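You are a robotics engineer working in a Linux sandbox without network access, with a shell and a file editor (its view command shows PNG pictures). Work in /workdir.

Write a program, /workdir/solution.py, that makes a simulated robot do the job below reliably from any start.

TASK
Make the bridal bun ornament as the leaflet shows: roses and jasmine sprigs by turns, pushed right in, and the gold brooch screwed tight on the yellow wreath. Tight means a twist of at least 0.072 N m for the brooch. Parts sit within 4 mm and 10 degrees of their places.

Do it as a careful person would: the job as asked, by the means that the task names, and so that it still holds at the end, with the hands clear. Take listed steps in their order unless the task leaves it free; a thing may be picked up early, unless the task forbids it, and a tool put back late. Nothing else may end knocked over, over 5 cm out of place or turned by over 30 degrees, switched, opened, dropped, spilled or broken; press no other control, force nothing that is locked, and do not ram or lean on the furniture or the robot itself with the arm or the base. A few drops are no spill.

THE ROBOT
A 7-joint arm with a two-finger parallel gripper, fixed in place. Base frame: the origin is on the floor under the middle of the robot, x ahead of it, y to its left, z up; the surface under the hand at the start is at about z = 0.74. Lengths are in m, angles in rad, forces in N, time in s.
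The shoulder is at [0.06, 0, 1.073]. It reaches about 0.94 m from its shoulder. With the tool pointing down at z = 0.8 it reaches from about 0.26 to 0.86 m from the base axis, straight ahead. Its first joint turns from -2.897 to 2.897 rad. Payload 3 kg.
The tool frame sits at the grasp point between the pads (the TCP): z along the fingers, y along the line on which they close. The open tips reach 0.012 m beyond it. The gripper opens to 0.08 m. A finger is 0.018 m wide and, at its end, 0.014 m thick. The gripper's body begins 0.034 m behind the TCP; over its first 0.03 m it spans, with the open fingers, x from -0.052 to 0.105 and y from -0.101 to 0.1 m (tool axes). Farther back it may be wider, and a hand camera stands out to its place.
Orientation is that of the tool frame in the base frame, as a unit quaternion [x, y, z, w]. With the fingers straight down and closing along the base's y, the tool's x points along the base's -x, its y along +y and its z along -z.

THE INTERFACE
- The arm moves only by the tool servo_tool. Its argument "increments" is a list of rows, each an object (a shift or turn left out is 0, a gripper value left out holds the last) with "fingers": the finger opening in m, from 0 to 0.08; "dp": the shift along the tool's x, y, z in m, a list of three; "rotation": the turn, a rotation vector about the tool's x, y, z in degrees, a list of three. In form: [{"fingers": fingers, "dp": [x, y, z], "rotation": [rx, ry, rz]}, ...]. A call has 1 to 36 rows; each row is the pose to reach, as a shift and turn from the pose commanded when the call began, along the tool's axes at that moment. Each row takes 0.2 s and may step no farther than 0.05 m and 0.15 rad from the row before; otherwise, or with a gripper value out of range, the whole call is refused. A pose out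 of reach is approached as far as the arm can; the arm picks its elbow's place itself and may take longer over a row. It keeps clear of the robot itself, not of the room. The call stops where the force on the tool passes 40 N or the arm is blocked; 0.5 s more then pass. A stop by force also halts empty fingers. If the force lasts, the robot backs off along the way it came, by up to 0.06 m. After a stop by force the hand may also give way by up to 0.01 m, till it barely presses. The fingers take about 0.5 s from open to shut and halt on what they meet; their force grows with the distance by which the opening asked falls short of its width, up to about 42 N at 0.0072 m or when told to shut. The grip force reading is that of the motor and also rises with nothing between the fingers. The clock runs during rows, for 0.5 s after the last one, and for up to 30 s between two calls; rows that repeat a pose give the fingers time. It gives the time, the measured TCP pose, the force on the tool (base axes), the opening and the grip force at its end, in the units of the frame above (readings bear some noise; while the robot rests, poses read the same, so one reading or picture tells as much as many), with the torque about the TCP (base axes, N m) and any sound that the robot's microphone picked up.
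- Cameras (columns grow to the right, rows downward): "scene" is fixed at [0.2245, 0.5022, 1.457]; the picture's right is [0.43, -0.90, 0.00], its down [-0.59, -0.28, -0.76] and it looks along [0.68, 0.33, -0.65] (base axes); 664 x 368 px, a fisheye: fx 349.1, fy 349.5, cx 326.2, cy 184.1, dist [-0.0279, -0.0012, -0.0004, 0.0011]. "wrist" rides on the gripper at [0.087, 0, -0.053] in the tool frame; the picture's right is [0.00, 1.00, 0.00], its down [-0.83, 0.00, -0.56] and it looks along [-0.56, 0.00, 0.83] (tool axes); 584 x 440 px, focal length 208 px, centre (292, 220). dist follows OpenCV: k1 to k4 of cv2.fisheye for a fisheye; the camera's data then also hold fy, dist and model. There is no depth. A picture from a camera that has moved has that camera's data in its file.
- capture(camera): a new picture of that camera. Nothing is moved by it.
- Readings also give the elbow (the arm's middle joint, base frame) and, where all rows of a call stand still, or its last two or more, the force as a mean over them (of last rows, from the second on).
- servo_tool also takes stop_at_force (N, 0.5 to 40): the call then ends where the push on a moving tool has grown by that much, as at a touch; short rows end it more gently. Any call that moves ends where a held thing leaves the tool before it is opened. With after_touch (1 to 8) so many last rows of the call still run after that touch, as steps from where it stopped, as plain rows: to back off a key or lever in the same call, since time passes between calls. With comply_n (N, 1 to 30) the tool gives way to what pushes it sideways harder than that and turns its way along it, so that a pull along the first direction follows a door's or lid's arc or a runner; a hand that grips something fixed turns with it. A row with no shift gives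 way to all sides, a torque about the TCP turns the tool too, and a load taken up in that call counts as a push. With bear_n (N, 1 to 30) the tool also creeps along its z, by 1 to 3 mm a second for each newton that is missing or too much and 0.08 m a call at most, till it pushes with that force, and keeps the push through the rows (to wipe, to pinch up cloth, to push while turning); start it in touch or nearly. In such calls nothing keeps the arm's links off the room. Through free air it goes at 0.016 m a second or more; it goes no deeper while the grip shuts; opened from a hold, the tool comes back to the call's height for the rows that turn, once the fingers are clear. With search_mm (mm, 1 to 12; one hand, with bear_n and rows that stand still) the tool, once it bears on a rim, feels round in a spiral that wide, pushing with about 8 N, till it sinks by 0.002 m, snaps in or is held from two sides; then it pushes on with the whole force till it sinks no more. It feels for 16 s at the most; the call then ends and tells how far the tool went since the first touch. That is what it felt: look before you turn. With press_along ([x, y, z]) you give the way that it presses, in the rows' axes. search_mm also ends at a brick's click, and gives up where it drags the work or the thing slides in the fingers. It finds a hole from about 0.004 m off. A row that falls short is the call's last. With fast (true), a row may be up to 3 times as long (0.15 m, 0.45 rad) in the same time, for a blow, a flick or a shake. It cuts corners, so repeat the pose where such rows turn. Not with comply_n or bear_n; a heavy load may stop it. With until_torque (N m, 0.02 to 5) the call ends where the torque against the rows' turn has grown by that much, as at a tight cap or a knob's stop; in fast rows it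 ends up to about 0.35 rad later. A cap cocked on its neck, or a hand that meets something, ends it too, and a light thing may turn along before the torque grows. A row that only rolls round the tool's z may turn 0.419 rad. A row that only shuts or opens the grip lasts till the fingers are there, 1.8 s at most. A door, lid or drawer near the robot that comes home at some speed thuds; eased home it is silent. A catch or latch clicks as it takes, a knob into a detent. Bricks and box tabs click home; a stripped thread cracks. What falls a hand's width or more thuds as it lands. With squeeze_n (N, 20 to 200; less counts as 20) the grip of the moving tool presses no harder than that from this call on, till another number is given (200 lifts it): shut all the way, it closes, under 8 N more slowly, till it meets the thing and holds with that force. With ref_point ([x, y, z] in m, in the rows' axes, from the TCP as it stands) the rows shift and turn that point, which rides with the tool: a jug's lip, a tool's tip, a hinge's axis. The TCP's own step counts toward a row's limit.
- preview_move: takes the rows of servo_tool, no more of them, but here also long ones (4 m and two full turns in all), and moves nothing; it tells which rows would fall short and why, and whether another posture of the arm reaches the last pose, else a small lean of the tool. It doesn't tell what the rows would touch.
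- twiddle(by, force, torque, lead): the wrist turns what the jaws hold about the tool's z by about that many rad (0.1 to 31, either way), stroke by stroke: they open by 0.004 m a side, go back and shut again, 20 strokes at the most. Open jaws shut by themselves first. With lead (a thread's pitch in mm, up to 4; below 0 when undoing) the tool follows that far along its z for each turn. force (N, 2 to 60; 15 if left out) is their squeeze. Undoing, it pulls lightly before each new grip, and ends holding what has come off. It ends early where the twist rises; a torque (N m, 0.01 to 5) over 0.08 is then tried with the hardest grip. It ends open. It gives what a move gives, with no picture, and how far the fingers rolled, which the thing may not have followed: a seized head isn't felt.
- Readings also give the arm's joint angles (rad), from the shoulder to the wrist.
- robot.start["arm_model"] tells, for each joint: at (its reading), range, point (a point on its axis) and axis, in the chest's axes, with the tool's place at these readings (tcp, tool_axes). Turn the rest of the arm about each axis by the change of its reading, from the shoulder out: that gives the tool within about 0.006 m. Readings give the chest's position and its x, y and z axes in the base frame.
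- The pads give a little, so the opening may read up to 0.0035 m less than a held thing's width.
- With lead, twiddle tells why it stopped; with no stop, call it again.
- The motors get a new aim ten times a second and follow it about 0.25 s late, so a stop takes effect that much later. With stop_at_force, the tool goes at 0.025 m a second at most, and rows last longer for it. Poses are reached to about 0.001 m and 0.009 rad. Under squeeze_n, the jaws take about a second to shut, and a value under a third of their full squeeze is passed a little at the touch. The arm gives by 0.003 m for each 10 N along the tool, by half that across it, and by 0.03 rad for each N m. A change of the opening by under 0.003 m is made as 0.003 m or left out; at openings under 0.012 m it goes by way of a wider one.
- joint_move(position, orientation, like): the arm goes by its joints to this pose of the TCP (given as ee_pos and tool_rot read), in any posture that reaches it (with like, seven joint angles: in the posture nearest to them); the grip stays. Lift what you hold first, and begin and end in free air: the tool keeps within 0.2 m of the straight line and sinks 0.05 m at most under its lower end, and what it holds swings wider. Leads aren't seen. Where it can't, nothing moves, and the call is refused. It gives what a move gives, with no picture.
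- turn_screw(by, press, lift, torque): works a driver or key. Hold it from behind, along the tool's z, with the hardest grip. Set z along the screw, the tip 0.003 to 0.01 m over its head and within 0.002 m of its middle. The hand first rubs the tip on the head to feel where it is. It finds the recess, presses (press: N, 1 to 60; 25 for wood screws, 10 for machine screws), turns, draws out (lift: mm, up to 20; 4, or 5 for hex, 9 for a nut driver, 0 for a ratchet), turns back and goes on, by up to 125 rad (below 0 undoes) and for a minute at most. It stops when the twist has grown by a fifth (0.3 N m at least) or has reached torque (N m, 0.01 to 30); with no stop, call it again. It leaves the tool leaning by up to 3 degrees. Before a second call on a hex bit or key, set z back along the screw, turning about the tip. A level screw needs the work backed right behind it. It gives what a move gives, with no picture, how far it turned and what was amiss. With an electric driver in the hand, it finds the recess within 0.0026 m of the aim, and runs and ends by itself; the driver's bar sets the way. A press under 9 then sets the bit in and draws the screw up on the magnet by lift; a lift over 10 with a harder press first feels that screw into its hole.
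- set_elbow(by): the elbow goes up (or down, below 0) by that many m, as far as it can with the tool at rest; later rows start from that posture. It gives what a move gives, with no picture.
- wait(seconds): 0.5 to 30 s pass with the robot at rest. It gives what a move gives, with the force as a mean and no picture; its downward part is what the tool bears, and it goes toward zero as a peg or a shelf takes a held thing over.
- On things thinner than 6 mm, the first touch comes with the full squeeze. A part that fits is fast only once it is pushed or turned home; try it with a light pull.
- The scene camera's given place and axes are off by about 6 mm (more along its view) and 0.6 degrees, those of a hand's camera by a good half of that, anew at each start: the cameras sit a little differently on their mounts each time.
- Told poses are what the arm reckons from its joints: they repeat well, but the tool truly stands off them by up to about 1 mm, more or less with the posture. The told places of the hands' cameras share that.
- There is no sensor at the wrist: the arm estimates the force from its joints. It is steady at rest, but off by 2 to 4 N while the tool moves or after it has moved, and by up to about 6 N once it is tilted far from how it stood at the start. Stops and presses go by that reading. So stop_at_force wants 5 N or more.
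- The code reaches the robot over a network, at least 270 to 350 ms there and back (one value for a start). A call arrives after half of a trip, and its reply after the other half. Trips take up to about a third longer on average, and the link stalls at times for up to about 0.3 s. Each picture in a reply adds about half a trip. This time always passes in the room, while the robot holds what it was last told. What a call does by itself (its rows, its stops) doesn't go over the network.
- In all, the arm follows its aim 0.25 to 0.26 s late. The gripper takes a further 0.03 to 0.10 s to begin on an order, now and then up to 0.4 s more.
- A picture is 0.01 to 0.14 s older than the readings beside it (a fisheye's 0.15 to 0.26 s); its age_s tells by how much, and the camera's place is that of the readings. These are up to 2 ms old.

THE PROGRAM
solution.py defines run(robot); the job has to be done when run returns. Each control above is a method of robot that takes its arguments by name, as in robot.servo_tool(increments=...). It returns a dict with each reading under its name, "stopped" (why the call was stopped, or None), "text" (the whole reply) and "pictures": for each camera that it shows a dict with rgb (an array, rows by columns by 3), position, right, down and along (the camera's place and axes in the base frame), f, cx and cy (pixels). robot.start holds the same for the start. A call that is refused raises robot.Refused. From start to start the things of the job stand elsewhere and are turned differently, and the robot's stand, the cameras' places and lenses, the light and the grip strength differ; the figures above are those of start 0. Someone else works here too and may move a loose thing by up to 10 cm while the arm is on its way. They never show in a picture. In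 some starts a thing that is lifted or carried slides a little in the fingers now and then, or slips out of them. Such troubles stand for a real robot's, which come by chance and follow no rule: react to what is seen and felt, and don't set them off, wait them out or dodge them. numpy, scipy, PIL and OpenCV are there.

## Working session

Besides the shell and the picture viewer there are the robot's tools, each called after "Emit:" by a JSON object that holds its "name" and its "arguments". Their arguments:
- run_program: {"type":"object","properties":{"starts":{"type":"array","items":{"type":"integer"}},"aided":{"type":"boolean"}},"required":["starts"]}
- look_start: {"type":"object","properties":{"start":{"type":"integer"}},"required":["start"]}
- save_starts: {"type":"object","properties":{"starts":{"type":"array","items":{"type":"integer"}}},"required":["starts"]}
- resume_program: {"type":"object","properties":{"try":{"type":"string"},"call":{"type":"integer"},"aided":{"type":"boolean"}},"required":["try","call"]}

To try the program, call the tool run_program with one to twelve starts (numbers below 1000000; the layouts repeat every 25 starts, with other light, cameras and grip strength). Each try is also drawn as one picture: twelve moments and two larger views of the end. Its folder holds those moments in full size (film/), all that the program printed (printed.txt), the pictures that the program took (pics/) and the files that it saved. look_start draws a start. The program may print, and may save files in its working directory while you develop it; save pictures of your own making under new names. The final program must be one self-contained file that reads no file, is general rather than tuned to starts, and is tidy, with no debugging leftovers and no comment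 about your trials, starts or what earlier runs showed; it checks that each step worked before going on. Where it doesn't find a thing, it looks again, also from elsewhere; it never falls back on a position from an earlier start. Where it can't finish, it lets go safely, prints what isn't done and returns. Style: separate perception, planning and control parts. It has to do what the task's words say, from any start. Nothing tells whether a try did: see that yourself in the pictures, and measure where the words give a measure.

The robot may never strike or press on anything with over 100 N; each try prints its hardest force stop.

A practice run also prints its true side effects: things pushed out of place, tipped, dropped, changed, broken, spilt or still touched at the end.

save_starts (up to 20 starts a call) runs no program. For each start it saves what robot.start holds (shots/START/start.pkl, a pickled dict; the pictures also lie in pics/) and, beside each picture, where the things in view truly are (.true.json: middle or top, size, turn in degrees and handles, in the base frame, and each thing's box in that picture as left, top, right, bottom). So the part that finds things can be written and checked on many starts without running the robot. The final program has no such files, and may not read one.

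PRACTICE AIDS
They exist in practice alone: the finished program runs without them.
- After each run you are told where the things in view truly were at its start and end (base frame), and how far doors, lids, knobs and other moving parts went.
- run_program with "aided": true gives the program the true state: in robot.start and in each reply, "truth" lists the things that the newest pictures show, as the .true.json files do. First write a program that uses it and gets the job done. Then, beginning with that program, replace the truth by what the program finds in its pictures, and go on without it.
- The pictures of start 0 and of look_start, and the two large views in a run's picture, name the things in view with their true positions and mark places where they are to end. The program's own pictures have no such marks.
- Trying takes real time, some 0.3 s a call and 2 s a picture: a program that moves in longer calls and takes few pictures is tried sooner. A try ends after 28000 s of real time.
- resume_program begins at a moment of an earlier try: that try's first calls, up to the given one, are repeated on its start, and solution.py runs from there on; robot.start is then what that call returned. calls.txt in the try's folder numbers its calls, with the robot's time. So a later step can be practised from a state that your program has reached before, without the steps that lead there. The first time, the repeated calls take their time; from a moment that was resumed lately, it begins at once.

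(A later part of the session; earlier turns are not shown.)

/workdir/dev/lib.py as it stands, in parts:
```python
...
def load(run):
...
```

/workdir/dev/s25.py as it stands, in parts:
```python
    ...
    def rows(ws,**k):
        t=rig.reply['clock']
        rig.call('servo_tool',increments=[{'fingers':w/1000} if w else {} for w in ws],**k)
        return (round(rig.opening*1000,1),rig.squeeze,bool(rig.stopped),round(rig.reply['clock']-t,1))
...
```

Emit:
{"name": "run_program", "arguments": {"starts": [114,113,69,70,73,62,63,84,115,117], "aided": true}}

```text
start 114: the program ran to its end; ended at 2434 s after 1689 calls; force stops 0; side effects: juda jasmine1 broken; juda jasmine2 broken; picture: runs/062_start114/film.png
truly, at the start (base frame, m): rose pin middle [0.293, 0.403, 0.764], turned -122.0 degrees; jasmine sprig middle [0.409, 0.497, 0.765], turned -40.0 degrees; rose pin middle [0.333, 0.447, 0.765], turned 147.0 degrees; jasmine sprig middle [0.298, 0.696, 0.765], turned -90.0 degrees; rose pin middle [0.273, 0.851, 0.766], turned 124.0 degrees; jasmine sprig middle [0.227, 0.792, 0.765], turned 139.0 degrees; rose pin middle [0.351, 0.675, 0.778], turned -162.0 degrees; jasmine sprig middle [0.382, 0.332, 0.766], turned -25.0 degrees; rose pin middle [0.146, 0.664, 0.765], turned 132.0 degrees; jasmine sprig middle [0.492, 0.437, 0.765], turned -152.0 degrees; crown wreath middle [0.142, 0.774, 0.768], turned -45.0 degrees; brooch middle [0.528, 0.389, 0.771], turned 135.0 degrees; bun pad middle [0.344, 0.587, 0.793], turned -45.0 degrees; bun board middle [0.337, 0.58, 0.759], turned -45.0 degrees
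truly, at the end (base frame, m): rose pin middle [0.293, 0.403, 0.764], turned -122.0 degrees; jasmine sprig middle [0.407, 0.498, 0.765], turned -41.0 degrees; rose pin middle [0.333, 0.447, 0.765], turned 147.0 degrees; jasmine sprig middle [0.295, 0.699, 0.765], turned -80.0 degrees; rose pin middle [0.273, 0.851, 0.766], turned 124.0 degrees; jasmine sprig middle [0.227, 0.795, 0.765], turned 140.0 degrees; rose pin middle [0.351, 0.675, 0.778], turned -162.0 degrees; jasmine sprig middle [0.38, 0.333, 0.766], turned -26.0 degrees; rose pin middle [0.146, 0.664, 0.765], turned 132.0 degrees; jasmine sprig middle [0.489, 0.426, 0.765], turned -157.0 degrees; crown wreath middle [0.142, 0.774, 0.768], turned -45.0 degrees; brooch middle [0.528, 0.389, 0.771], turned 135.0 degrees; bun pad middle [0.344, 0.587, 0.793], turned -45.0 degrees; bun board middle [0.337, 0.58, 0.759], turned -45.0 degrees; bun ornament leaflet middle [0.515, 0.789, 0.873], turned -49.0 degrees
P24 [381,332] 91
Q23 [227,793] 105
Q22 [296,696] 102
T23 [408,497] 102
U23 [490,437] 102

start 113: the program ran to its end; ended at 2428 s after 1760 calls; force stops 0; side effects: juda jasmine2 broken; picture: runs/062_start113/film.png
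truly, at the start (base frame, m): rose pin middle [0.694, 0.274, 0.765], turned -175.0 degrees; jasmine sprig middle [0.535, 0.306, 0.765], turned -162.0 degrees; rose pin middle [0.385, 0.66, 0.765], turned -29.0 degrees; jasmine sprig middle [0.405, 0.609, 0.765], turned -54.0 degrees; rose pin middle [0.577, 0.496, 0.757], turned 95.0 degrees; jasmine sprig middle [0.348, 0.7, 0.765], turned 62.0 degrees; rose pin middle [0.395, 0.387, 0.765], turned -174.0 degrees; jasmine sprig middle [0.416, 0.296, 0.766], turned 73.0 degrees; rose pin middle [0.336, 0.344, 0.749], turned 103.0 degrees; jasmine sprig middle [0.468, 0.208, 0.749], turned 124.0 degrees; crown wreath middle [0.248, 0.668, 0.768], turned -45.0 degrees; brooch middle [0.634, 0.283, 0.771], turned 135.0 degrees
truly, at the end (base frame, m): jasmine sprig middle [0.54, 0.309, 0.765], turned -161.0 degrees; rose pin middle [0.387, 0.661, 0.765], turned -29.0 degrees; jasmine sprig middle [0.414, 0.616, 0.765], turned -41.0 degrees; rose pin middle [0.576, 0.498, 0.757], turned 95.0 degrees; jasmine sprig middle [0.347, 0.703, 0.765], turned 61.0 degrees; rose pin middle [0.398, 0.39, 0.765], turned -174.0 degrees; jasmine sprig middle [0.417, 0.297, 0.766], turned 82.0 degrees; rose pin middle [0.336, 0.344, 0.749], turned 103.0 degrees; jasmine sprig middle [0.467, 0.209, 0.749], turned 124.0 degrees; crown wreath middle [0.248, 0.67, 0.768], turned -45.0 degrees; brooch middle [0.633, 0.284, 0.771], turned 135.0 degrees; bun pad middle [0.449, 0.483, 0.793], turned -45.0 degrees; bun board middle [0.442, 0.476, 0.759], turned -45.0 degrees; bun ornament leaflet middle [0.653, 0.683, 0.873], turned -39.0 degrees
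P23 [348,700] 102
P24 [416,296] 102
Q23 [469,208] 102
Q22 [405,609] 120
T23 [536,306] 102

start 69: the program ran to its end; ended at 2414 s after 1624 calls; force stops 1, the hardest at 40 N; side effects: juda jasmine2 broken; juda jasmine5 broken; picture: runs/062_start69/film.png
truly, at the start (base frame, m): rose pin middle [0.544, 0.527, 0.765], turned -5.0 degrees; jasmine sprig middle [0.432, 0.484, 0.78], turned -5.0 degrees; rose pin middle [0.178, 0.706, 0.765], turned 67.0 degrees; jasmine sprig middle [0.265, 0.732, 0.765], turned -168.0 degrees; rose pin middle [0.109, 0.548, 0.753], turned 70.0 degrees; jasmine sprig middle [0.246, 0.786, 0.765], turned -140.0 degrees; rose pin middle [0.238, 0.646, 0.765], turned 31.0 degrees; jasmine sprig middle [0.268, 0.399, 0.766], turned 38.0 degrees; rose pin middle [0.247, 0.495, 0.764], turned -161.0 degrees; jasmine sprig middle [0.387, 0.288, 0.749], turned 8.0 degrees; crown wreath middle [0.142, 0.774, 0.768], turned -45.0 degrees; brooch middle [0.528, 0.389, 0.771], turned 135.0 degrees; bun pad middle [0.344, 0.587, 0.793], turned -45.0 degrees
truly, at the end (base frame, m): rose pin middle [0.547, 0.526, 0.765], turned -5.0 degrees; jasmine sprig middle [0.431, 0.484, 0.78], turned -14.0 degrees; rose pin middle [0.179, 0.709, 0.765], turned 67.0 degrees; jasmine sprig middle [0.264, 0.731, 0.765], turned -175.0 degrees; rose pin middle [0.109, 0.548, 0.753], turned 70.0 degrees; jasmine sprig middle [0.25, 0.789, 0.765], turned -139.0 degrees; jasmine sprig middle [0.269, 0.4, 0.766], turned 48.0 degrees; rose pin middle [0.247, 0.496, 0.764], turned -164.0 degrees; jasmine sprig middle [0.388, 0.288, 0.749], turned 10.0 degrees; crown wreath middle [0.142, 0.774, 0.768], turned -45.0 degrees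; brooch middle [0.527, 0.389, 0.771], turned 135.0 degrees; bun pad middle [0.343, 0.587, 0.793], turned -45.0 degrees; bun board middle [0.336, 0.58, 0.759], turned -45.0 degrees; bun ornament leaflet middle [0.54, 0.759, 0.873], turned -42.0 degrees; silk kerchief middle [0.144, 1.076, 0.765], its own corners [[0.081, 0.986, 0.804], [0.014, 1.082, 0.74], [0.27, 1.148, 0.741], [0.267, 1.024, 0.776]], 27% lying open
T23 [268,399] 102
U23 [387,288] 48
P23 [265,732] 102
P24 [432,485] 127
Q23 [245,787] 102

start 70: the program ran to its end; ended at 2427 s after 1692 calls; force stops 0; side effects: juda jasmine1 broken; juda jasmine2 broken; picture: runs/062_start70/film.png
truly, at the start (base frame, m): rose pin middle [0.719, 0.508, 0.753], turned -133.0 degrees; jasmine sprig middle [0.542, 0.466, 0.765], turned -135.0 degrees; rose pin middle [0.543, 0.681, 0.763], turned -3.0 degrees; jasmine sprig middle [0.385, 0.677, 0.765], turned 46.0 degrees; rose pin middle [0.561, 0.505, 0.765], turned -50.0 degrees; jasmine sprig middle [0.346, 0.779, 0.765], turned 12.0 degrees; rose pin middle [0.376, 0.471, 0.765], turned -138.0 degrees; jasmine sprig middle [0.452, 0.337, 0.766], turned -90.0 degrees; rose pin middle [0.233, 0.597, 0.765], turned 177.0 degrees; jasmine sprig middle [0.516, 0.33, 0.765], turned 150.0 degrees; crown wreath middle [0.248, 0.739, 0.768], turned -45.0 degrees; brooch middle [0.634, 0.354, 0.771], turned 135.0 degrees
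truly, at the end (base frame, m): rose pin middle [0.719, 0.508, 0.753], turned -133.0 degrees; jasmine sprig middle [0.542, 0.465, 0.76], turned -136.0 degrees; rose pin middle [0.543, 0.681, 0.763], turned -3.0 degrees; jasmine sprig middle [0.391, 0.68, 0.765], turned 39.0 degrees; rose pin middle [0.563, 0.502, 0.765], turned -49.0 degrees; jasmine sprig middle [0.351, 0.78, 0.765], turned 8.0 degrees; rose pin middle [0.378, 0.473, 0.765], turned -138.0 degrees; jasmine sprig middle [0.398, 0.39, 0.766], turned -87.0 degrees; jasmine sprig middle [0.515, 0.331, 0.765], turned 151.0 degrees; crown wreath middle [0.248, 0.739, 0.768], turned -45.0 degrees; brooch middle [0.632, 0.353, 0.771], turned 135.0 degrees; bun pad middle [0.449, 0.551, 0.793], turned -45.0 degrees; bun board middle [0.442, 0.544, 0.759], turned -45.0 degrees; bun ornament leaflet middle [0.624, 0.766, 0.873], turned -45.0 degrees
Q23 [452,337] 102
Q22 [385,676] 102
T23 [516,329] 102
U23 [346,778] 102
P23 [542,466] 102

start 73: the program ran to its end; ended at 2297 s after 1685 calls; force stops 0; side effects: none; picture: runs/062_start73/film.png
truly, at the start (base frame, m): rose pin middle [0.302, 0.494, 0.765], turned -43.0 degrees; jasmine sprig middle [0.432, 0.484, 0.78], turned -5.0 degrees; rose pin middle [0.221, 0.573, 0.765], turned -143.0 degrees; jasmine sprig middle [0.296, 0.765, 0.765], turned -176.0 degrees; rose pin middle [0.254, 0.512, 0.765], turned 149.0 degrees; jasmine sprig middle [0.236, 0.779, 0.765], turned -134.0 degrees; rose pin middle [0.615, 0.453, 0.765], turned -51.0 degrees; jasmine sprig middle [0.34, 0.351, 0.764], turned -89.0 degrees; rose pin middle [0.334, 0.722, 0.761], turned -153.0 degrees; jasmine sprig middle [0.425, 0.376, 0.765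], turned 151.0 degrees; crown wreath middle [0.142, 0.774, 0.768], turned -45.0 degrees; brooch middle [0.528, 0.389, 0.771], turned 135.0 degrees
truly, at the end (base frame, m): rose pin middle [0.302, 0.494, 0.765], turned -43.0 degrees; jasmine sprig middle [0.432, 0.484, 0.78], turned -13.0 degrees; jasmine sprig middle [0.294, 0.769, 0.765], turned -165.0 degrees; rose pin middle [0.254, 0.512, 0.765], turned 149.0 degrees; jasmine sprig middle [0.238, 0.782, 0.765], turned -134.0 degrees; rose pin middle [0.615, 0.453, 0.765], turned -51.0 degrees; jasmine sprig middle [0.343, 0.351, 0.764], turned -87.0 degrees; rose pin middle [0.334, 0.722, 0.761], turned -153.0 degrees; jasmine sprig middle [0.427, 0.374, 0.765], turned 150.0 degrees; crown wreath middle [0.142, 0.774, 0.768], turned -45.0 degrees; brooch middle [0.528, 0.389, 0.771], turned 135.0 degrees; bun pad middle [0.344, 0.587, 0.793], turned -45.0 degrees; bun board middle [0.337, 0.58, 0.759], turned -45.0 degrees; bun ornament leaflet middle [0.532, 0.753, 0.873], turned -45.0 degrees; silk kerchief middle [0.144, 1.076, 0.765], its own corners [[0.081, 0.986, 0.804], [0.014, 1.082, 0.74], [0.27, 1.148, 0.741], [0.267, 1.024, 0.776]], 27% lying open
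P24 [339,350] 102
Q23 [235,779] 102
Q22 [432,484] 102
T23 [425,377] 102
U23 [295,764] 102

start 62: the program ran to its end; ended at 2122 s after 1520 calls; force stops 0; side effects: juda jasmine2 broken; picture: runs/062_start62/film.png
truly, at the start (base frame, m): rose pin middle [0.316, 0.387, 0.749], turned -87.0 degrees; jasmine sprig middle [0.465, 0.311, 0.765], turned -67.0 degrees; rose pin middle [0.218, 0.768, 0.757], turned -176.0 degrees; jasmine sprig middle [0.366, 0.623, 0.765], turned -139.0 degrees; rose pin middle [0.311, 0.658, 0.765], turned 95.0 degrees; jasmine sprig middle [0.292, 0.744, 0.778], turned 163.0 degrees; rose pin middle [0.418, 0.356, 0.776], turned -44.0 degrees; jasmine sprig middle [0.354, 0.316, 0.766], turned 138.0 degrees; rose pin middle [0.2, 0.557, 0.765], turned -147.0 degrees; jasmine sprig middle [0.575, 0.38, 0.765], turned -97.0 degrees; crown wreath middle [0.213, 0.704, 0.768], turned -45.0 degrees; brooch middle [0.598, 0.318, 0.771], turned 135.0 degrees; bun pad middle [0.414, 0.516, 0.793], turned -45.0 degrees; bun board middle [0.407, 0.509, 0.759], turned -45.0 degrees
truly, at the end (base frame, m): rose pin middle [0.316, 0.387, 0.749], turned -87.0 degrees; jasmine sprig middle [0.465, 0.309, 0.765], turned -67.0 degrees; rose pin middle [0.218, 0.768, 0.757], turned -176.0 degrees; jasmine sprig middle [0.369, 0.616, 0.765], turned -137.0 degrees; rose pin middle [0.311, 0.658, 0.765], turned 95.0 degrees; jasmine sprig middle [0.294, 0.752, 0.778], turned 146.0 degrees; rose pin middle [0.418, 0.356, 0.776], turned -44.0 degrees; jasmine sprig middle [0.354, 0.316, 0.766], turned 145.0 degrees; rose pin middle [0.2, 0.557, 0.765], turned -147.0 degrees; jasmine sprig middle [0.574, 0.381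, 0.765], turned -92.0 degrees; crown wreath middle [0.213, 0.704, 0.768], turned -45.0 degrees; brooch middle [0.598, 0.318, 0.771], turned 135.0 degrees; bun pad middle [0.414, 0.516, 0.793], turned -45.0 degrees; bun board middle [0.407, 0.509, 0.759], turned -45.0 degrees; bun ornament leaflet middle [0.624, 0.709, 0.873], turned -42.0 degrees
T23 [292,744] 102
U23 [354,316] 39
P23 [366,623] 101
P24 [574,380] 102
Q23 [465,311] 102

start 63: the program ran to its end; ended at 2315 s after 1734 calls; force stops 0; side effects: juda jasmine2 broken; juda jasmine3 broken; picture: runs/062_start63/film.png
truly, at the start (base frame, m): rose pin middle [0.694, 0.274, 0.765], turned -175.0 degrees; jasmine sprig middle [0.535, 0.306, 0.765], turned -162.0 degrees; rose pin middle [0.385, 0.66, 0.765], turned -29.0 degrees; jasmine sprig middle [0.405, 0.609, 0.765], turned -54.0 degrees; rose pin middle [0.577, 0.496, 0.757], turned 95.0 degrees; jasmine sprig middle [0.348, 0.7, 0.765], turned 62.0 degrees; rose pin middle [0.395, 0.387, 0.765], turned -174.0 degrees; jasmine sprig middle [0.416, 0.296, 0.766], turned 73.0 degrees; rose pin middle [0.336, 0.344, 0.749], turned 103.0 degrees; jasmine sprig middle [0.468, 0.208, 0.749], turned 124.0 degrees; crown wreath middle [0.248, 0.668, 0.768], turned -45.0 degrees; brooch middle [0.634, 0.283, 0.771], turned 135.0 degrees
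truly, at the end (base frame, m): rose pin middle [0.697, 0.276, 0.765], turned -175.0 degrees; jasmine sprig middle [0.538, 0.311, 0.765], turned -161.0 degrees; rose pin middle [0.386, 0.66, 0.765], turned -29.0 degrees; jasmine sprig middle [0.403, 0.609, 0.765], turned -43.0 degrees; rose pin middle [0.575, 0.498, 0.757], turned 95.0 degrees; jasmine sprig middle [0.348, 0.701, 0.765], turned 60.0 degrees; rose pin middle [0.397, 0.389, 0.765], turned -174.0 degrees; jasmine sprig middle [0.417, 0.296, 0.766], turned 85.0 degrees; rose pin middle [0.336, 0.344, 0.749], turned 103.0 degrees; jasmine sprig middle [0.471, 0.21, 0.749], turned 124.0 degrees; brooch middle [0.633, 0.284, 0.771], turned 135.0 degrees; bun pad middle [0.449, 0.482, 0.793], turned -45.0 degrees; bun board middle [0.441, 0.475, 0.759], turned -45.0 degrees; bun ornament leaflet middle [0.653, 0.683, 0.873], turned -39.0 degrees
Q22 [348,700] 102
T23 [417,296] 102
U23 [468,209] 115
P23 [406,609] 102
P24 [536,306] 102

start 84: the program ran to its end; ended at 1991 s after 1464 calls; force stops 0; side effects: juda jasmine4 broken; picture: runs/062_start84/film.png
truly, at the start (base frame, m): rose pin middle [0.553, 0.16, 0.765], turned -123.0 degrees; jasmine sprig middle [0.495, 0.386, 0.765], turned -138.0 degrees; rose pin middle [0.161, 0.692, 0.764], turned -11.0 degrees; jasmine sprig middle [0.411, 0.679, 0.749], turned -97.0 degrees; rose pin middle [0.17, 0.469, 0.766], turned -129.0 degrees; jasmine sprig middle [0.294, 0.608, 0.78], turned 155.0 degrees; rose pin middle [0.449, 0.301, 0.78], turned -158.0 degrees; jasmine sprig middle [0.376, 0.265, 0.749], turned -149.0 degrees; rose pin middle [0.374, 0.621, 0.765], turned 161.0 degrees; jasmine sprig middle [0.521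, 0.228, 0.765], turned 164.0 degrees; crown wreath middle [0.213, 0.633, 0.768], turned -45.0 degrees; brooch middle [0.598, 0.247, 0.771], turned 135.0 degrees; bun pad middle [0.414, 0.445, 0.793], turned -45.0 degrees; bun board middle [0.407, 0.438, 0.759], turned -45.0 degrees
truly, at the end (base frame, m): rose pin middle [0.554, 0.16, 0.765], turned -123.0 degrees; jasmine sprig middle [0.51, 0.392, 0.765], turned -147.0 degrees; rose pin middle [0.161, 0.692, 0.764], turned -11.0 degrees; jasmine sprig middle [0.412, 0.682, 0.749], turned -96.0 degrees; rose pin middle [0.17, 0.469, 0.766], turned -129.0 degrees; jasmine sprig middle [0.296, 0.608, 0.78], turned 165.0 degrees; rose pin middle [0.483, 0.407, 0.765], turned 152.0 degrees; jasmine sprig middle [0.375, 0.255, 0.749], turned -150.0 degrees; rose pin middle [0.375, 0.621, 0.765], turned 161.0 degrees; jasmine sprig middle [0.521, 0.227, 0.765], turned 164.0 degrees; crown wreath middle [0.214, 0.633, 0.768], turned -45.0 degrees; brooch middle [0.598, 0.247, 0.771], turned 135.0 degrees; bun pad middle [0.414, 0.446, 0.793], turned -45.0 degrees; bun board middle [0.408, 0.438, 0.759], turned -45.0 degrees; bun ornament leaflet middle [0.588, 0.66, 0.873], turned -48.0 degrees
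P23 [294,607] 102
P24 [410,678] 102
Q23 [495,386] 20
Q22 [376,265] 102
T23 [521,228] 102

start 115: the program ran to its end; ended at 2347 s after 1752 calls; force stops 0; side effects: juda jasmine2 broken; juda jasmine4 broken; picture: runs/062_start115/film.png
truly, at the start (base frame, m): rose pin middle [0.453, 0.336, 0.766], turned 121.0 degrees; jasmine sprig middle [0.528, 0.563, 0.765], turned 112.0 degrees; rose pin middle [0.136, 0.755, 0.765], turned 55.0 degrees; jasmine sprig middle [0.377, 0.771, 0.765], turned -110.0 degrees; rose pin middle [0.284, 0.466, 0.753], turned -142.0 degrees; jasmine sprig middle [0.326, 0.834, 0.756], turned 68.0 degrees; rose pin middle [0.405, 0.459, 0.765], turned -103.0 degrees; jasmine sprig middle [0.45, 0.431, 0.78], turned -125.0 degrees; rose pin middle [0.28, 0.443, 0.764], turned -124.0 degrees; jasmine sprig middle [0.491, 0.37, 0.765], turned 127.0 degrees; crown wreath middle [0.213, 0.774, 0.768], turned -45.0 degrees; brooch middle [0.598, 0.389, 0.771], turned 135.0 degrees; bun pad middle [0.414, 0.587, 0.793], turned -45.0 degrees; bun board middle [0.407, 0.58, 0.759], turned -45.0 degrees
truly, at the end (base frame, m): rose pin middle [0.453, 0.336, 0.766], turned 121.0 degrees; jasmine sprig middle [0.525, 0.566, 0.765], turned 94.0 degrees; rose pin middle [0.136, 0.755, 0.765], turned 55.0 degrees; jasmine sprig middle [0.376, 0.766, 0.765], turned -139.0 degrees; jasmine sprig middle [0.326, 0.837, 0.756], turned 57.0 degrees; jasmine sprig middle [0.449, 0.431, 0.78], turned -116.0 degrees; jasmine sprig middle [0.491, 0.369, 0.765], turned 126.0 degrees; crown wreath middle [0.213, 0.774, 0.768], turned -45.0 degrees; brooch middle [0.598, 0.389, 0.771], turned 135.0 degrees; bun pad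 middle [0.414, 0.587, 0.793], turned -45.0 degrees; bun board middle [0.407, 0.58, 0.759], turned -45.0 degrees; bun ornament leaflet middle [0.595, 0.781, 0.873], turned -48.0 degrees; silk kerchief middle [0.215, 1.076, 0.765], its own corners [[0.152, 0.986, 0.804], [0.085, 1.082, 0.74], [0.341, 1.148, 0.741], [0.338, 1.024, 0.776]], 27% lying open
P24 [325,834] 102
Q23 [527,564] 115
Q22 [449,432] 102
T23 [491,371] 102
U23 [376,771] 106

start 117: the program ran to its end; ended at 2681 s after 1861 calls; force stops 0; side effects: juda jasmine3 broken; picture: runs/062_start117/film.png
truly, at the start (base frame, m): rose pin middle [0.562, 0.488, 0.765], turned -132.0 degrees; jasmine sprig middle [0.345, 0.494, 0.765], turned -82.0 degrees; rose pin middle [0.17, 0.635, 0.778], turned 15.0 degrees; jasmine sprig middle [0.259, 0.764, 0.78], turned 75.0 degrees; rose pin middle [0.113, 0.724, 0.776], turned 1.0 degrees; jasmine sprig middle [0.202, 0.816, 0.765], turned -93.0 degrees; rose pin middle [0.441, 0.406, 0.765], turned 99.0 degrees; jasmine sprig middle [0.293, 0.466, 0.765], turned -178.0 degrees; rose pin middle [-0.033, 0.828, 0.766], turned 32.0 degrees; jasmine sprig middle [0.373, 0.437, 0.765], turned -112.0 degrees; crown wreath middle [0.107, 0.81, 0.768], turned -45.0 degrees; brooch middle [0.492, 0.424, 0.771], turned 135.0 degrees
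truly, at the end (base frame, m): rose pin middle [0.562, 0.487, 0.765], turned -132.0 degrees; jasmine sprig middle [0.354, 0.486, 0.765], turned -97.0 degrees; rose pin middle [0.17, 0.635, 0.778], turned 15.0 degrees; jasmine sprig middle [0.258, 0.763, 0.78], turned 89.0 degrees; rose pin middle [0.113, 0.724, 0.776], turned 0.0 degrees; jasmine sprig middle [0.197, 0.808, 0.765], turned -133.0 degrees; rose pin middle [0.441, 0.405, 0.765], turned 99.0 degrees; jasmine sprig middle [0.273, 0.373, 0.748], turned 25.0 degrees; rose pin middle [-0.033, 0.828, 0.766], turned 32.0 degrees; jasmine sprig middle [0.371, 0.434, 0.765], turned -111.0 degrees; crown wreath middle [0.107, 0.809, 0.768], turned -45.0 degrees; bun pad middle [0.308, 0.622, 0.793], turned -45.0 degrees; bun board middle [0.301, 0.615, 0.759], turned -45.0 degrees; bun ornament leaflet middle [0.485, 0.794, 0.873], turned -38.0 degrees
T23 [292,466] 133
U23 [259,763] 102
P23 [201,816] 102
P24 [344,494] 119
Q23 [372,436] 102
```

```bash
cd /workdir && cat > dev/w18.py <<'E'
import pickle,glob,numpy as np,collections,sys
D=collections.defaultdict(list)
for f in sorted(glob.glob(f'runs/{sys.argv[1]}*/grips.pkl')):
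    for n,p,rec in pickle.load(open(f,'rb')):
        if rec: D[n].append((f.split('/')[1][9:],np.array(rec,float)))
for n in sorted(D):
    a=np.concatenate([r for _,r in D[n]]);w,g,L,t=a[...,0],a[...,1],a[...,2],a[...,3]
    print(n,len(a),'L %.0f%% L2 %.0f%%'%tuple(L.mean(0)*100),'w<20 %d <19 %d <18 %d <17 %d'%tuple((w.min(1)<x).sum() for x in(20,19,18,17)),'g>8 %d'%(g.max(1)>8).sum(),'slack both %.1f%% last %.1f%%'%((g.max(1)<.5).mean()*100,(g[:,1]<.5).mean()*100),'g',np.percentile(g[:,1],[10,25,50,90]),'t',np.percentile(t[:,0],[50,95,99]))
    print('    ',' '.join(f'{s}:{r[...,0].min():.0f}/{np.median(r[:,1,1]):.1f}/{(r[:,1,1]<.5).mean()*100:.0f}' for s,r in D[n]))
E
python dev/w18.py 062
```

```text
P23 713 L 39% L2 15% w<20 60 <19 52 <18 8 <17 0 g>8 71 slack both 4.3% last 20.1% g [0.1  0.7  1.3  2.58] t [1.4 1.9 2.1]
     113:22/2.2/0 117:18/1.4/7 62:21/0.5/50 63:17/1.2/16 69:19/0.3/53 70:17/1.2/12 84:20/2.1/4
P24 949 L 30% L2 13% w<20 33 <19 5 <18 0 <17 0 g>8 37 slack both 6.4% last 14.6% g [0.1 0.8 1.4 2.5] t [1.4 2.  5.8]
     113:21/1.6/7 114:22/1.6/34 115:18/1.2/10 117:19/1.1/16 62:22/1.7/2 63:21/1.2/5 69:22/1.0/39 73:20/2.4/2 84:24/1.4/13
Q22 732 L 21% L2 28% w<20 43 <19 33 <18 26 <17 11 g>8 60 slack both 3.8% last 16.1% g [0.2 0.7 1.3 2.5] t [1.5   1.9   2.169]
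     113:17/1.0/26 114:16/0.6/39 115:16/2.0/6 63:20/1.6/10 70:16/1.4/10 73:21/1.6/0 84:18/0.9/21
Q23 852 L 34% L2 21% w<20 5 <19 5 <18 4 <17 0 g>8 8 slack both 6.5% last 9.4% g [0.5 1.2 1.8 2.8] t [1.5 1.9 2.2]
     113:22/2.0/0 114:21/1.7/21 115:18/1.1/17 117:22/2.3/0 62:22/1.9/0 69:21/1.2/8 70:18/2.8/11 73:21/2.0/0 84:22/0.1/100
T23 1051 L 29% L2 5% w<20 26 <19 18 <18 9 <17 3 g>8 27 slack both 3.6% last 11.1% g [0.3 1.1 1.9 2.8] t [1.3 1.9 2.1]
     113:22/2.1/0 114:18/0.8/40 115:17/2.0/6 117:17/1.2/8 62:21/1.2/7 63:21/2.0/5 69:17/1.5/30 70:17/2.8/12 73:19/2.5/2 84:21/2.3/3
U23 716 L 41% L2 16% w<20 9 <19 8 <18 7 <17 2 g>8 22 slack both 6.3% last 11.6% g [0.3 0.9 1.5 2.7] t [1.3 1.9 2. ]
     114:22/1.4/21 115:16/1.2/9 117:20/1.8/7 62:21/0.5/49 63:20/2.3/3 69:16/2.1/38 70:17/2.2/0 73:19/1.1/4
```

```bash
cd /workdir && python - <<'E'
import pickle,glob,numpy as np,collections
for f in sorted(glob.glob('runs/062*/grips.pkl')):
    for n,p,rec in pickle.load(open(f,'rb')):
        if n=='Q23' and f.split('/')[1][9:] in('84','114','115','70') or n=='P24' and f.split('/')[1][9:] in('114','69'):
            print(f.split('/')[1][9:],n,' '.join(f"{a[0]}/{a[1]}{'L'*a[2]}>{b[0]}/{b[1]}{'L'*b[2]}" for a,b in rec[:14]))
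D=collections.defaultdict(list)
for f in sorted(glob.glob('runs/062*/grips.pkl')):
    for n,p,rec in pickle.load(open(f,'rb')): D[n]+=rec[:2]
for n in D: print(n,' '.join(f"{b[0]}/{b[1]}" for a,b in D[n]))
E
grep -B3 -A3 "40\.\? N\|force on the tool" runs/062_start69/dbg.txt | cut -c1-170 | head -20
```

```text
114 P24 22.4/1.8L>22.4/1.6 22.4/2.2>23.8/0.9 23.8/1.3>23.8/1.7 24.4/2.3>24.4/1.7 24.8/0.0>24.8/0.0 24.4/1.6>24.4/2.2 24.8/0.0>24.8/0.1 24.4/1.5>24.4/1.9 22.1/2.1>25.1/0.0 24.4/0.9>24.4/1.5 24.8/0.0>24.8/0.1 24.4/1.9>24.4/2.3 25.1/0.0>25.1/0.1 24.4/1.5>24.4/1.7
114 Q23 23.4/2.2>23.4/2.8 23.1/2.2>23.1/1.8L 23.8/1.9>23.8/2.1 23.1/1.5>22.8/1.7L 22.8/1.6L>22.8/1.5 23.1/2.4>23.1/2.0L 23.1/2.9>23.1/2.2L 23.1/2.3>22.8/1.2L 23.1/1.8>23.1/2.3L 23.1/2.9>23.1/2.4L 23.1/1.8>23.1/2.0L 23.1/2.2L>23.1/2.4 23.1/1.6>22.8/1.4L 22.8/1.1L>22.8/1.1
115 Q23 22.4/3.1L>22.4/2.8 23.1/4.5>22.4/2.6L 23.1/5.1>22.4/2.7L 21.8/27.2>23.8/10.1L 23.4/6.0>23.1/0.1L 23.4/5.1>22.4/1.5L 23.8/5.0>22.4/1.9L 22.8/3.3>22.4/1.4L 23.4/4.9>22.4/1.9L 22.8/3.0>22.4/1.8L 23.8/4.4>22.4/1.4L 23.1/3.1>22.4/1.0L 22.8/2.6>22.4/1.7L 23.4/5.3>22.4/1.9L
69 P24 22.7/1.4L>22.7/1.5 24.0/0.7L>24.0/0.9 24.0/0.8>24.0/1.2L 24.0/0.0L>24.3/1.0 22.0/1.6>23.8/0.1 24.3/0.9>24.3/1.1 25.0/0.0>25.0/0.1 24.3/1.2>24.3/0.6 25.0/0.2>25.0/0.1 24.3/1.4>24.3/0.7 25.0/0.0>25.0/0.1 24.3/0.6>24.3/0.7 25.0/0.0>25.0/0.1 24.3/1.4>24.3/1.4
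70 Q23 23.0/1.2L>23.0/1.4 23.9/3.6>23.8/3.1 23.6/3.5>23.6/2.8 23.2/2.3>23.3/2.8 22.6/9.7>23.6/0.0L 23.2/0.2L>23.6/2.9 23.6/2.9>23.6/3.2 23.4/2.9>23.6/3.9 23.4/3.7>23.6/3.6 23.6/3.4>23.4/3.3 23.0/0.0L>23.6/2.8 23.6/2.8>23.8/3.4 23.5/3.4>23.6/3.2 23.4/2.7>23.4/3.4
84 Q23 23.2/0.0>23.2/0.1 23.2/0.1>22.8/0.1 23.2/0.4>23.2/0.0 22.4/0.2>22.4/0.0 22.8/0.0>22.8/0.0 22.8/0.3>22.8/0.0 23.2/0.1>23.2/0.1 23.2/0.4>23.2/0.0 23.2/0.0>23.2/0.1 23.2/0.0>23.2/0.1 23.2/0.1>23.2/0.1 23.2/0.1>23.2/0.1 23.2/0.0>23.2/0.0 22.4/0.1>22.4/0.0
P23 22.2/1.7 22.9/1.0 23.5/2.2 23.5/0.5 22.2/2.0 21.9/1.6 24.1/0.8 23.5/1.9 23.2/2.0 23.0/1.7 23.3/1.8 23.6/2.6 22.8/1.3 23.2/1.3
P24 22.6/1.9 24.1/0.1 22.4/1.6 23.8/0.9 24.4/1.2 23.4/1.8 25.1/0.7 24.0/1.3 24.0/1.3 24.6/2.8 23.1/2.1 24.1/0.7 22.7/1.5 24.0/0.9 23.2/1.9 23.2/2.0 24.0/0.1 24.0/1.9
Q23 23.3/1.0 22.6/1.1 23.4/2.8 23.1/1.8 22.4/2.8 22.4/2.6 22.7/3.4 23.5/2.6 23.1/1.8 22.2/1.6 23.0/1.8 23.2/1.5 23.0/1.4 23.8/3.1 21.5/2.0 22.6/1.5 23.2/0.1 22.8/0.1
Q22 22.2/1.6 21.8/1.4 22.8/0.2 22.4/2.2 21.5/2.5 22.1/1.1 21.1/3.5 20.7/2.8 20.7/2.4 22.0/1.4 22.0/1.0 22.0/1.0 21.2/2.0 21.2/2.4
T23 23.7/1.8 22.2/2.3 22.1/2.1 23.1/1.0 23.8/1.6 22.4/1.9 23.8/8.0 23.2/1.3 22.5/1.7 22.2/1.8 22.4/2.2 22.4/2.0 23.0/1.9 23.2/1.4 23.6/3.7 23.6/3.7 22.8/3.6 23.8/3.0 23.2/2.4 23.2/1.3
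U23 23.4/1.0 23.4/0.1 22.8/0.6 22.8/1.4 23.2/5.5 23.2/0.5 21.6/2.4 23.1/0.7 21.8/3.2 23.1/2.2 23.2/3.0 23.5/3.1 23.1/1.8 23.8/2.3 21.7/2.0 23.2/1.7
  1632.8 rows w24.0/0.6 F[0,-1,-2]     
  1634.1 rows w24.0/1.0 F[0,-1,-2]     
  1635.3 rows w37.0/0.2 F[0,-1,-2]     
  1636.6 rows w24.3/1.0 F[0,0,0]  stopped in row 1: the force on the tool passed its limit at 40 N (the readings are from af   
  1637.9 rows w24.3/0.5 F[0,0,0]     
  1639.2 rows w37.2/0.0 F[0,0,0]     
  1641.2 rows w25.0/0.1 F[0,-1,0]     
```

```bash
cd /workdir && cat > dev/w19.py <<'E'
import pickle,glob,numpy as np,re,sys
B=eval(sys.argv[2]);rows=[]
for d in sorted(glob.glob(f'runs/{sys.argv[1]}*')):
    st=int(d.split('start')[1]);takes=[]
    for l in open(d+'/dbg.txt'):
        if ' TAKE ' in l: takes.append([l.split()[7],0])
        elif ' rows ' in l: takes[-1][1]+=1
    for n,p,rec in pickle.load(open(d+'/grips.pkl','rb')):
        k=0;out=[]
        while k<len(rec):
            g,c=takes.pop(0);c=c//3;a=np.array(rec[k:k+c],float);k+=c
            if c: out.append(f'{g}:{a[...,0].min():.0f}/{np.median(a[:,0,1]):.1f}/{(a[...,1].max(1)>8).sum()}')
        rows.append((n,st,'BROKEN' if n in B.get(st,'') else '      ',' '.join(out)))
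for r in sorted(rows): print(*r)
E
python dev/w19.py 062 "{114:'T23 Q22',113:'Q22',69:'P23 U23',70:'P23 Q22',62:'P23',63:'P23 Q22',84:'Q22',115:'U23 Q22',117:'P23'}"
```

```text
P23 62 BROKEN a89k-38d6:22/1.5/0 a85k-50d4:21/0.5/0 a90d6:21/1.2/0 a92d6:21/0.3/0
P23 63 BROKEN a90k13d7:17/1.6/2 a-94k-53d6:21/1.5/1 a-100d6:21/1.5/0
P23 69 BROKEN a94k20d4:22/1.6/0 a94k24d5:19/1.9/1 a94k40d5:21/2.0/0
P23 70 BROKEN a98k-58d7:18/2.4/1 a44k-54d6:17/2.3/5 a44k-59d6:18/2.3/2
P23 84        a-0d4:20/2.2/0 a-0d4:21/2.2/0 a-0d4:22/2.2/0
P23 113        a-100d4:22/1.8/0 a-100d4:22/2.2/0 a-100d4:22/2.2/0
P23 117 BROKEN a93k-71d6:19/12.9/20 a148k-54d7:19/13.4/26 a127k-46d9:18/4.2/13
P24 62        a87k2d4:22/2.2/0 a87d7:22/1.2/0 a87k1d4:22/1.9/0
P24 63        a90d6:21/1.1/0 a90d6:21/0.9/0 a110d6:22/1.9/0
P24 69        a-0d4:22/0.6/0 a-0d4:22/1.5/0 a-0d4:22/1.6/0 a-0d4:22/2.2/0
P24 73        a150d6:20/2.0/1 a150d6:22/2.0/0 a140d6:20/2.5/1
P24 84        a-9k-67d7:24/2.9/0 a-18k-63d6:24/2.7/0 a-11k-65d7:24/2.7/0
P24 113        a170d9:23/1.2/0 a-170d9:23/1.2/1 a170d9:21/1.8/1
P24 114        a170d9:22/1.8/0 a-170d9:22/1.8/0 a-170d9:22/0.3/0 a170d9:24/0.1/0 a170d9:24/0.4/0
P24 115        a16k21d7:18/1.6/1 a13k22d7:22/1.6/0 a10d6:22/1.8/0
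P24 117        a91k-22d6:19/1.6/4 a-94k24d6:19/1.6/2 a90k-52d4:19/0.6/2 a87k-57d4:20/0.3/2 a93k-57d5:19/12.8/22
Q22 63 BROKEN a-110d6:20/2.5/0 a-110d6:20/2.0/0 a-110d6:20/1.8/0
Q22 70 BROKEN a-89k5d5:17/2.2/5 a-88k2d7:16/2.0/3 a80d6:17/2.1/2
Q22 73        a-0d4:21/2.8/0 a-0d4:21/2.4/0 a-0d4:21/2.8/0
Q22 84 BROKEN a80d9:19/1.6/0 a80d9:18/1.1/2 a55d6:18/1.4/2
Q22 113 BROKEN a-106k-29d5:17/4.3/11 a-93k-56d5:17/0.1/1 a-86k-43d4:21/3.3/1 a-88k-50d6:18/0.3/1 a-84k-12d6:17/5.5/13
Q22 114 BROKEN a88k13d6:20/2.9/6 a-89k-7d7:16/1.2/5 a-80d6:18/0.7/1
Q22 115 BROKEN a-0d4:18/2.3/2 a-0d4:18/3.3/3 a-0d4:16/2.4/2
Q23 62        a90d4:22/1.9/0 a90d4:22/2.2/0 a90d4:22/2.3/0
Q23 69        a110d6:21/1.3/1 a110d6:21/1.2/0 a110d6:22/1.8/0
Q23 70        a90d4:18/2.8/2 a90d4:21/2.8/0 a90d4:18/3.2/1
Q23 73        a110d6:21/2.2/0 a110d6:22/1.9/0 a110d6:22/1.9/0
Q23 84        a100d6:22/0.2/0 a100d4:23/0.1/0 a100d4:22/0.1/0 a-90d4:23/0.1/0 a-90d4:22/0.1/0
Q23 113        a-80d4:22/2.3/0 a-80d4:22/2.1/0 a-80d4:22/2.3/0
Q23 114        a-110d6:22/1.8/0 a-110d6:22/0.1/0 a-110d6:21/0.2/0 a-110d6:22/0.0/0
Q23 115        a-94k46d6:18/3.1/2 a-93k18d5:18/3.0/1 a-88k35d5:18/0.1/1 a97k-46d5:22/1.4/0
Q23 117        a90d4:22/2.2/0 a90d4:22/2.2/0 a90d4:22/2.7/0
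T23 62        a-170d9:21/1.5/0 a170d9:21/1.1/0 a-170d9:21/1.6/0
T23 63        a-170d9:21/1.8/0 a-170d9:21/2.1/0 a170d9:21/2.3/0
T23 69        a-170d9:17/1.7/1 a170d9:21/2.2/0 a-170d9:17/1.6/1
T23 70        a90d4:21/2.9/0 a90d4:17/2.0/1 a90d4:21/2.9/0
T23 73        a90d4:22/2.3/0 a90d4:19/2.3/3 a90d4:22/3.2/0
T23 84        a90d6:21/2.4/0 a90d6:21/2.3/0 a90d6:21/2.1/0
T23 113        a110d6:22/2.0/0 a100d6:22/1.9/0 a100d6:22/2.2/0
T23 114 BROKEN a-80d6:20/1.3/0 a-80d6:18/1.4/1 a-80d9:21/1.1/0
T23 115        a70d6:20/1.6/0 a70d6:17/2.1/1 a70d6:18/2.2/2
T23 117        a-85k41d6:18/0.5/10 a80d6:19/2.3/0 a70d6:17/1.8/5 a90k-48d5:19/1.8/2
U23 62        a-170d9:21/0.8/0 a-170d9:21/0.3/0 a-170d9:25/0.1/0 a-170d9:22/0.1/0 a-170d9:21/0.3/0
U23 63        a80d4:21/2.8/0 a80d4:21/2.2/0 a80d4:20/1.5/0 a80d4:22/2.8/0
U23 69 BROKEN a60d4:21/2.3/0 a70d4:16/2.7/1 a60d4:24/0.1/0 a70d4:22/0.5/0 a60d4:22/0.1/0
U23 70        a-70d4:17/2.2/1 a-70d6:21/1.9/0 a-70d4:20/2.4/0
U23 73        a-78k-8d7:22/1.3/0 a-77k-1d6:22/1.2/0 a-80d9:19/1.2/2
U23 114        a91k-51d4:22/1.5/3 a90k-22d5:23/2.2/0 a92k-19d4:23/2.0/0
U23 115 BROKEN a113k-56d6:17/4.3/12 a100d9:21/1.2/1 a119k-52d7:16/0.1/1 a100d9:22/1.2/0
U23 117        a10d4:20/2.0/1 a10d4:21/2.3/0 a10d4:21/1.4/0
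```

```bash
cd /workdir && sed -n 1,215p src/24_grasp.py
```

```text
@dataclass
class Grip:
    """A way to hold a part: the part in the tool's frame, how wide it is between the fingers,
    their opening while they hold it and beforehand, and what speaks against holding it so."""
    held: Part
    width: float
    pinch: float
    opening: float
    cost: float


@dataclass
class Placing:
    """Where a held part is let go: the part there, the tool's pose, the shift from there to
    where the last straight move begins, the fingers' opening after, and the seat if it is one."""
    part: Part
    pose: np.ndarray
    back: np.ndarray
    opening: float
    cost: float
    seat: object = None

    def way(self):
        return np.array([shifted(self.pose, share * self.back) for share in (1.0, 0.5, 0.0)])


@dataclass
class Pick:
    """A part, how it is to be gripped and the tool's pose for that."""
    part: Part
    grip: Grip
    pose: np.ndarray
    cost: float

    @property
    def opening(self):
        return self.grip.opening

    def undone(self):
        """The placing that puts the part back."""
        return Placing(self.part, self.pose, HOVER * UP, self.opening, 20.0)

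    def way(self):
        return self.undone().way()


def holding_poses(held, part, rolls):
    """The tool's poses that put the held part where `part` is, one for each roll about its
    axis; at no roll the tool stands the most upright."""
    inner = np.column_stack([*across(held.axis), held.axis])
    outer = np.column_stack([*across(part.axis), part.axis])
    rotations = outer @ turn(np.outer(np.add(rolls, np.pi), UP)) @ inner.T
    return frame(rotations, part.centre - rotations @ held.centre)


def aligned(pose, held, part):
    """The pose nearest to the given one that puts the held part where `part` is."""
    axis = pose[:3, :3] @ held.axis
    rotation = turn(unit(np.cross(axis, part.axis)) * angle_between(axis, part.axis)) @ pose[:3, :3]
    return frame(rotation, part.centre - rotation @ held.centre)


def grips_of(kind, slant):
    """The square grips of a part whose underside points `slant` off the fingers, towards the
    camera: deep and shallow ones, with more and with less room."""
    how, grips, axis = HANDLING[kind], [], -turn([0.0, slant, 0.0]) @ UP
    for depth, shallow in how.depths:
        held = Part(kind, depth * UP - how.waist * (UP + axis), axis)
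        if np.min(held.balls[:, 2] - held.balls[:, 3]) > PALM:
            grips += [Grip(held, how.width, how.pinch, opening, shallow + narrow) for opening, narrow in how.openings]
    return grips


def square_picks(arm, obstacles, part):
    """The square picks of a part that there is room and reach for."""
    slants = SLANTS if part.kind in PIN_KINDS or part.axis[2] < UPRIGHT else SLANTS[np.abs(SLANTS) < 0.6]
    grips, picks = [grip for slant in slants for grip in grips_of(part.kind, slant)], []
    for opening in {grip.opening for grip in grips}:
        tries = []
        for grip in (grip for grip in grips if grip.opening == opening):
            poses = holding_poses(grip.held, part, FINE_ROLLS)
            tries += [(grip, pose) for pose in poses[(poses[:, 2, 2] < -0.5) & (np.abs(poses[:, 2, 1]) < 0.36)]]
        if tries:
            poses = np.array([pose for _, pose in tries])
            costs = pose_costs(arm, obstacles, poses, (opening, grips[0].pinch), PICK_ROOM, HOVER * UP)
            costs += 4 * np.abs(poses[:, 2, 1]) + [grip.cost for grip, _ in tries]
            picks += [Pick(part, *tries[k], costs[k]) for k in ranked(costs)]
    return picks


def slanted(yaw, pitch, cant):
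    """The tool's rotations with the fingers swung towards the camera by `pitch` and aside by `cant`."""
    return tool_rotation(yaw, pitch[:, None] * heading(yaw) + cant[:, None] * heading(yaw + np.pi / 2))


def homed_in(bounds, costs_of):
    """Tries (three angles and two lengths) of low cost within the bounds, by a search that homes
    in on what room there is. `costs_of` takes tries and the least room to ask for."""
    chance = np.random.default_rng(0)
    tries = chance.uniform(*bounds, (6000, 5))
    for least, spread in ((-0.008, 0.05), (-0.004, 0.03), (-0.002, 0.02), (-0.0005, 0.01)):
        kept = tries[ranked(costs_of(tries, least))[:250]]
        if not len(kept):
            return tries[:1]
        young = chance.choice(kept, 1000) + chance.normal(0, spread, (1000, 5)) * [3, 2, 1.5, 0.04, 0.04]
        tries = np.vstack([kept, np.clip(young, *bounds)])
    return tries


def makeshift_poses(part, tries):
    """The tool's poses for makeshift grips of a part's middle, and what speaks against each. A
    fingertip may push a stalk aside a little; the wreath and the brooch are taken by their rims."""
    yaw, pitch, cant, offset, depth = tries.T
    rotations = slanted(yaw, pitch, cant)
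    skew = rotations[:, :, 1] @ part.axis
    middles = np.column_stack([offset, -(HEAD_TOP + CALYX_FOOT) / 2 * skew ** 3, depth])
    poses = frame(rotations, part.middle - (rotations @ middles[..., None])[..., 0])
    costs = (np.interp(depth, (0.0065, 0.009, 0.013, 0.017), (0.2, 1.2, 3.0, 7.0)) + 200 * np.abs(offset)
             + 4 * np.abs(cant) + np.minimum(6 * np.abs(skew), 3.0))
    if part.kind not in PIN_KINDS:
        return poses, np.where(np.abs(skew) < 0.15, costs, np.inf)
    aside = -Obstacles([], part.balls[-5:]).hand_gap(poses, 0.034)
    return poses, np.where(aside < 0.004, costs + 400 * np.maximum(aside, 0), np.inf)


def makeshift_picks(arm, obstacles, part):
    """Picks of a part from any side."""
    how = HANDLING[part.kind]

    def costs_of(tries, least):
        poses, doubts = makeshift_poses(part, tries)
        return 0.15 * doubts + pose_costs(arm, obstacles, poses, (how.openings[-1][0], how.pinch),
                                          (least, PICK_ROOM[1]), HOVER * UP)

    poses, doubts = makeshift_poses(part, homed_in(MAKESHIFT_BOUNDS[part.kind], costs_of))
    picks = []
    for opening, narrow in how.openings:
        costs = pose_costs(arm, obstacles, poses, (opening, how.pinch), PICK_ROOM, HOVER * UP) + doubts + narrow
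        picks += [Pick(part, Grip(part.moved(np.linalg.inv(poses[k])), how.width, how.pinch, opening, doubts[k]),
                       poses[k], costs[k]) for k in ranked(costs)[:40]]
    return picks


def roominess(arm, obstacles, part, shift):
    """About the share of the hand's bearings in which it has room to grip a part after a shift."""
    yaw, pitch = grid_of(ROLLS, np.radians(np.arange(-42, 43, 7)))
    rotations = slanted(yaw, pitch, 0 * yaw)
    poses = frame(rotations, part.centre + shift - 0.008 * rotations[:, :, 2])
    ease = ramp(obstacles.hand_gap(poses, HANDLING[part.kind].width + 0.007), -0.006, 0.003) ** 3
    reached = np.isfinite(pose_costs(arm, obstacles, poses[ease > 0], (), PICK_ROOM))
    return ease[ease > 0] @ reached / len(poses)


def nudge_start(part, way):
    """Where the fingertip stands before it pushes a part along `way`."""
    return part.middle - (HANDLING[part.kind].width / 2 + NUDGE_STANDOFF) * way


def roomier_shifts(arm, obstacles, bench, part):
    """Free, level shifts that take a part to where it is easier to grip, as (cost, shift). A
    pin's stalk swings out of the way."""
    here, shifts = roominess(arm, obstacles, part, 0.0), []
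    body = part.balls[:6] if part.kind in PIN_KINDS else part.balls
    for way, length in product(heading(ROLLS) @ bench.leaflet[:3, :3].T, (0.03, 0.055, 0.08)):
        trail = body[:, None, :3] + 0.002 * UP + np.outer(np.linspace(0.0, length, 12), way)
        gaps = np.min(obstacles.gap(trail) - body[:, 3:], axis=0)
        if (gaps.min() > min(gaps[0] - 0.001, -0.002) and obstacles.gap(nudge_start(part, way) + 0.009 * UP) > 0.005
                and bench.is_open(part.middle + length * way, 0.045)):
            there = roominess(arm, obstacles, part, length * way)
            if there > 1.5 * here:
                shifts.append((15 * length - np.log(there) + max(-way @ part.axis, 0.0), length * way))
    return sorted(shifts, key=lambda option: option[0])


def nudge_poses(arm, obstacles, part, shift, side, tries, least):
    """The tool's poses that set a fingertip down behind a part's middle, and what speaks against
    pushing it from there by `shift`. `side` names one of the open fingers; 0 is both, shut."""
    yaw, pitch, cant, offset, height = tries.T
    rotations, opening, way = slanted(yaw, pitch, cant), abs(side) * WIDE_OPEN, unit(shift)
    tips = nudge_start(part, way) + np.outer(offset, across(way)[0]) + np.outer(height, UP)
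    poses = frame(rotations, tips - rotations @ [0.0, side * (opening / 2 + 0.007), FINGERTIP])
    askew = np.arccos(np.abs(way @ rotations[:, :, :2]).max(1))
    costs = np.where(askew < 0.55, 3 * askew + 200 * np.abs(offset) + 2 * ramp(height, -0.005, 0.003), np.inf)
    with_part, stroke = Obstacles(obstacles.slabs, np.vstack([obstacles.balls, part.balls])), shift + NUDGE_SLACK * way
    for share in np.linspace(0.0, 1.0, 7):
        free, back = np.isfinite(costs), None if 0 < share < 1 else HOVER * UP
        costs[free] += pose_costs(arm, obstacles if share else with_part, shifted(poses[free], share * stroke),
                                  (opening,), (least, PICK_ROOM[1]), back) / 2
    return poses, costs


def nudges(arm, obstacles, bench, part):
    """The ways to push a part to a better spot: the part there, and the pose where the push begins."""
    placings = []
    for (cost, shift), side in product(roomier_shifts(arm, obstacles, bench, part)[:12], (-1, 0, 1)):
        rate = partial(nudge_poses, arm, obstacles, part, shift, side)
        poses, costs = rate(homed_in(NUDGE_BOUNDS, lambda tries, least: rate(tries, least)[1]), PICK_ROOM[0])
        placings += [Placing(Part(part.kind, part.centre + shift, part.axis), poses[k], HOVER * UP,
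                             abs(side) * WIDE_OPEN, cost + costs[k]) for k in ranked(costs)[:1]]
        if len(placings) > 7:
            break
    return placings


def seated_part(bench, seat):
    """The part that belongs in a seat, pushed right home."""
    if seat in SEATED_TOPS:
        return Part(seat, SEATED_TOPS[seat] * UP, UP).moved(bench.bun)
    mouths, axes = eyelets()
    return Part(PIN_KINDS[seat % 2], mouths[seat] + SEATED_HEIGHT * axes[seat], axes[seat]).moved(bench.bun)


def can_seat(grip):
```

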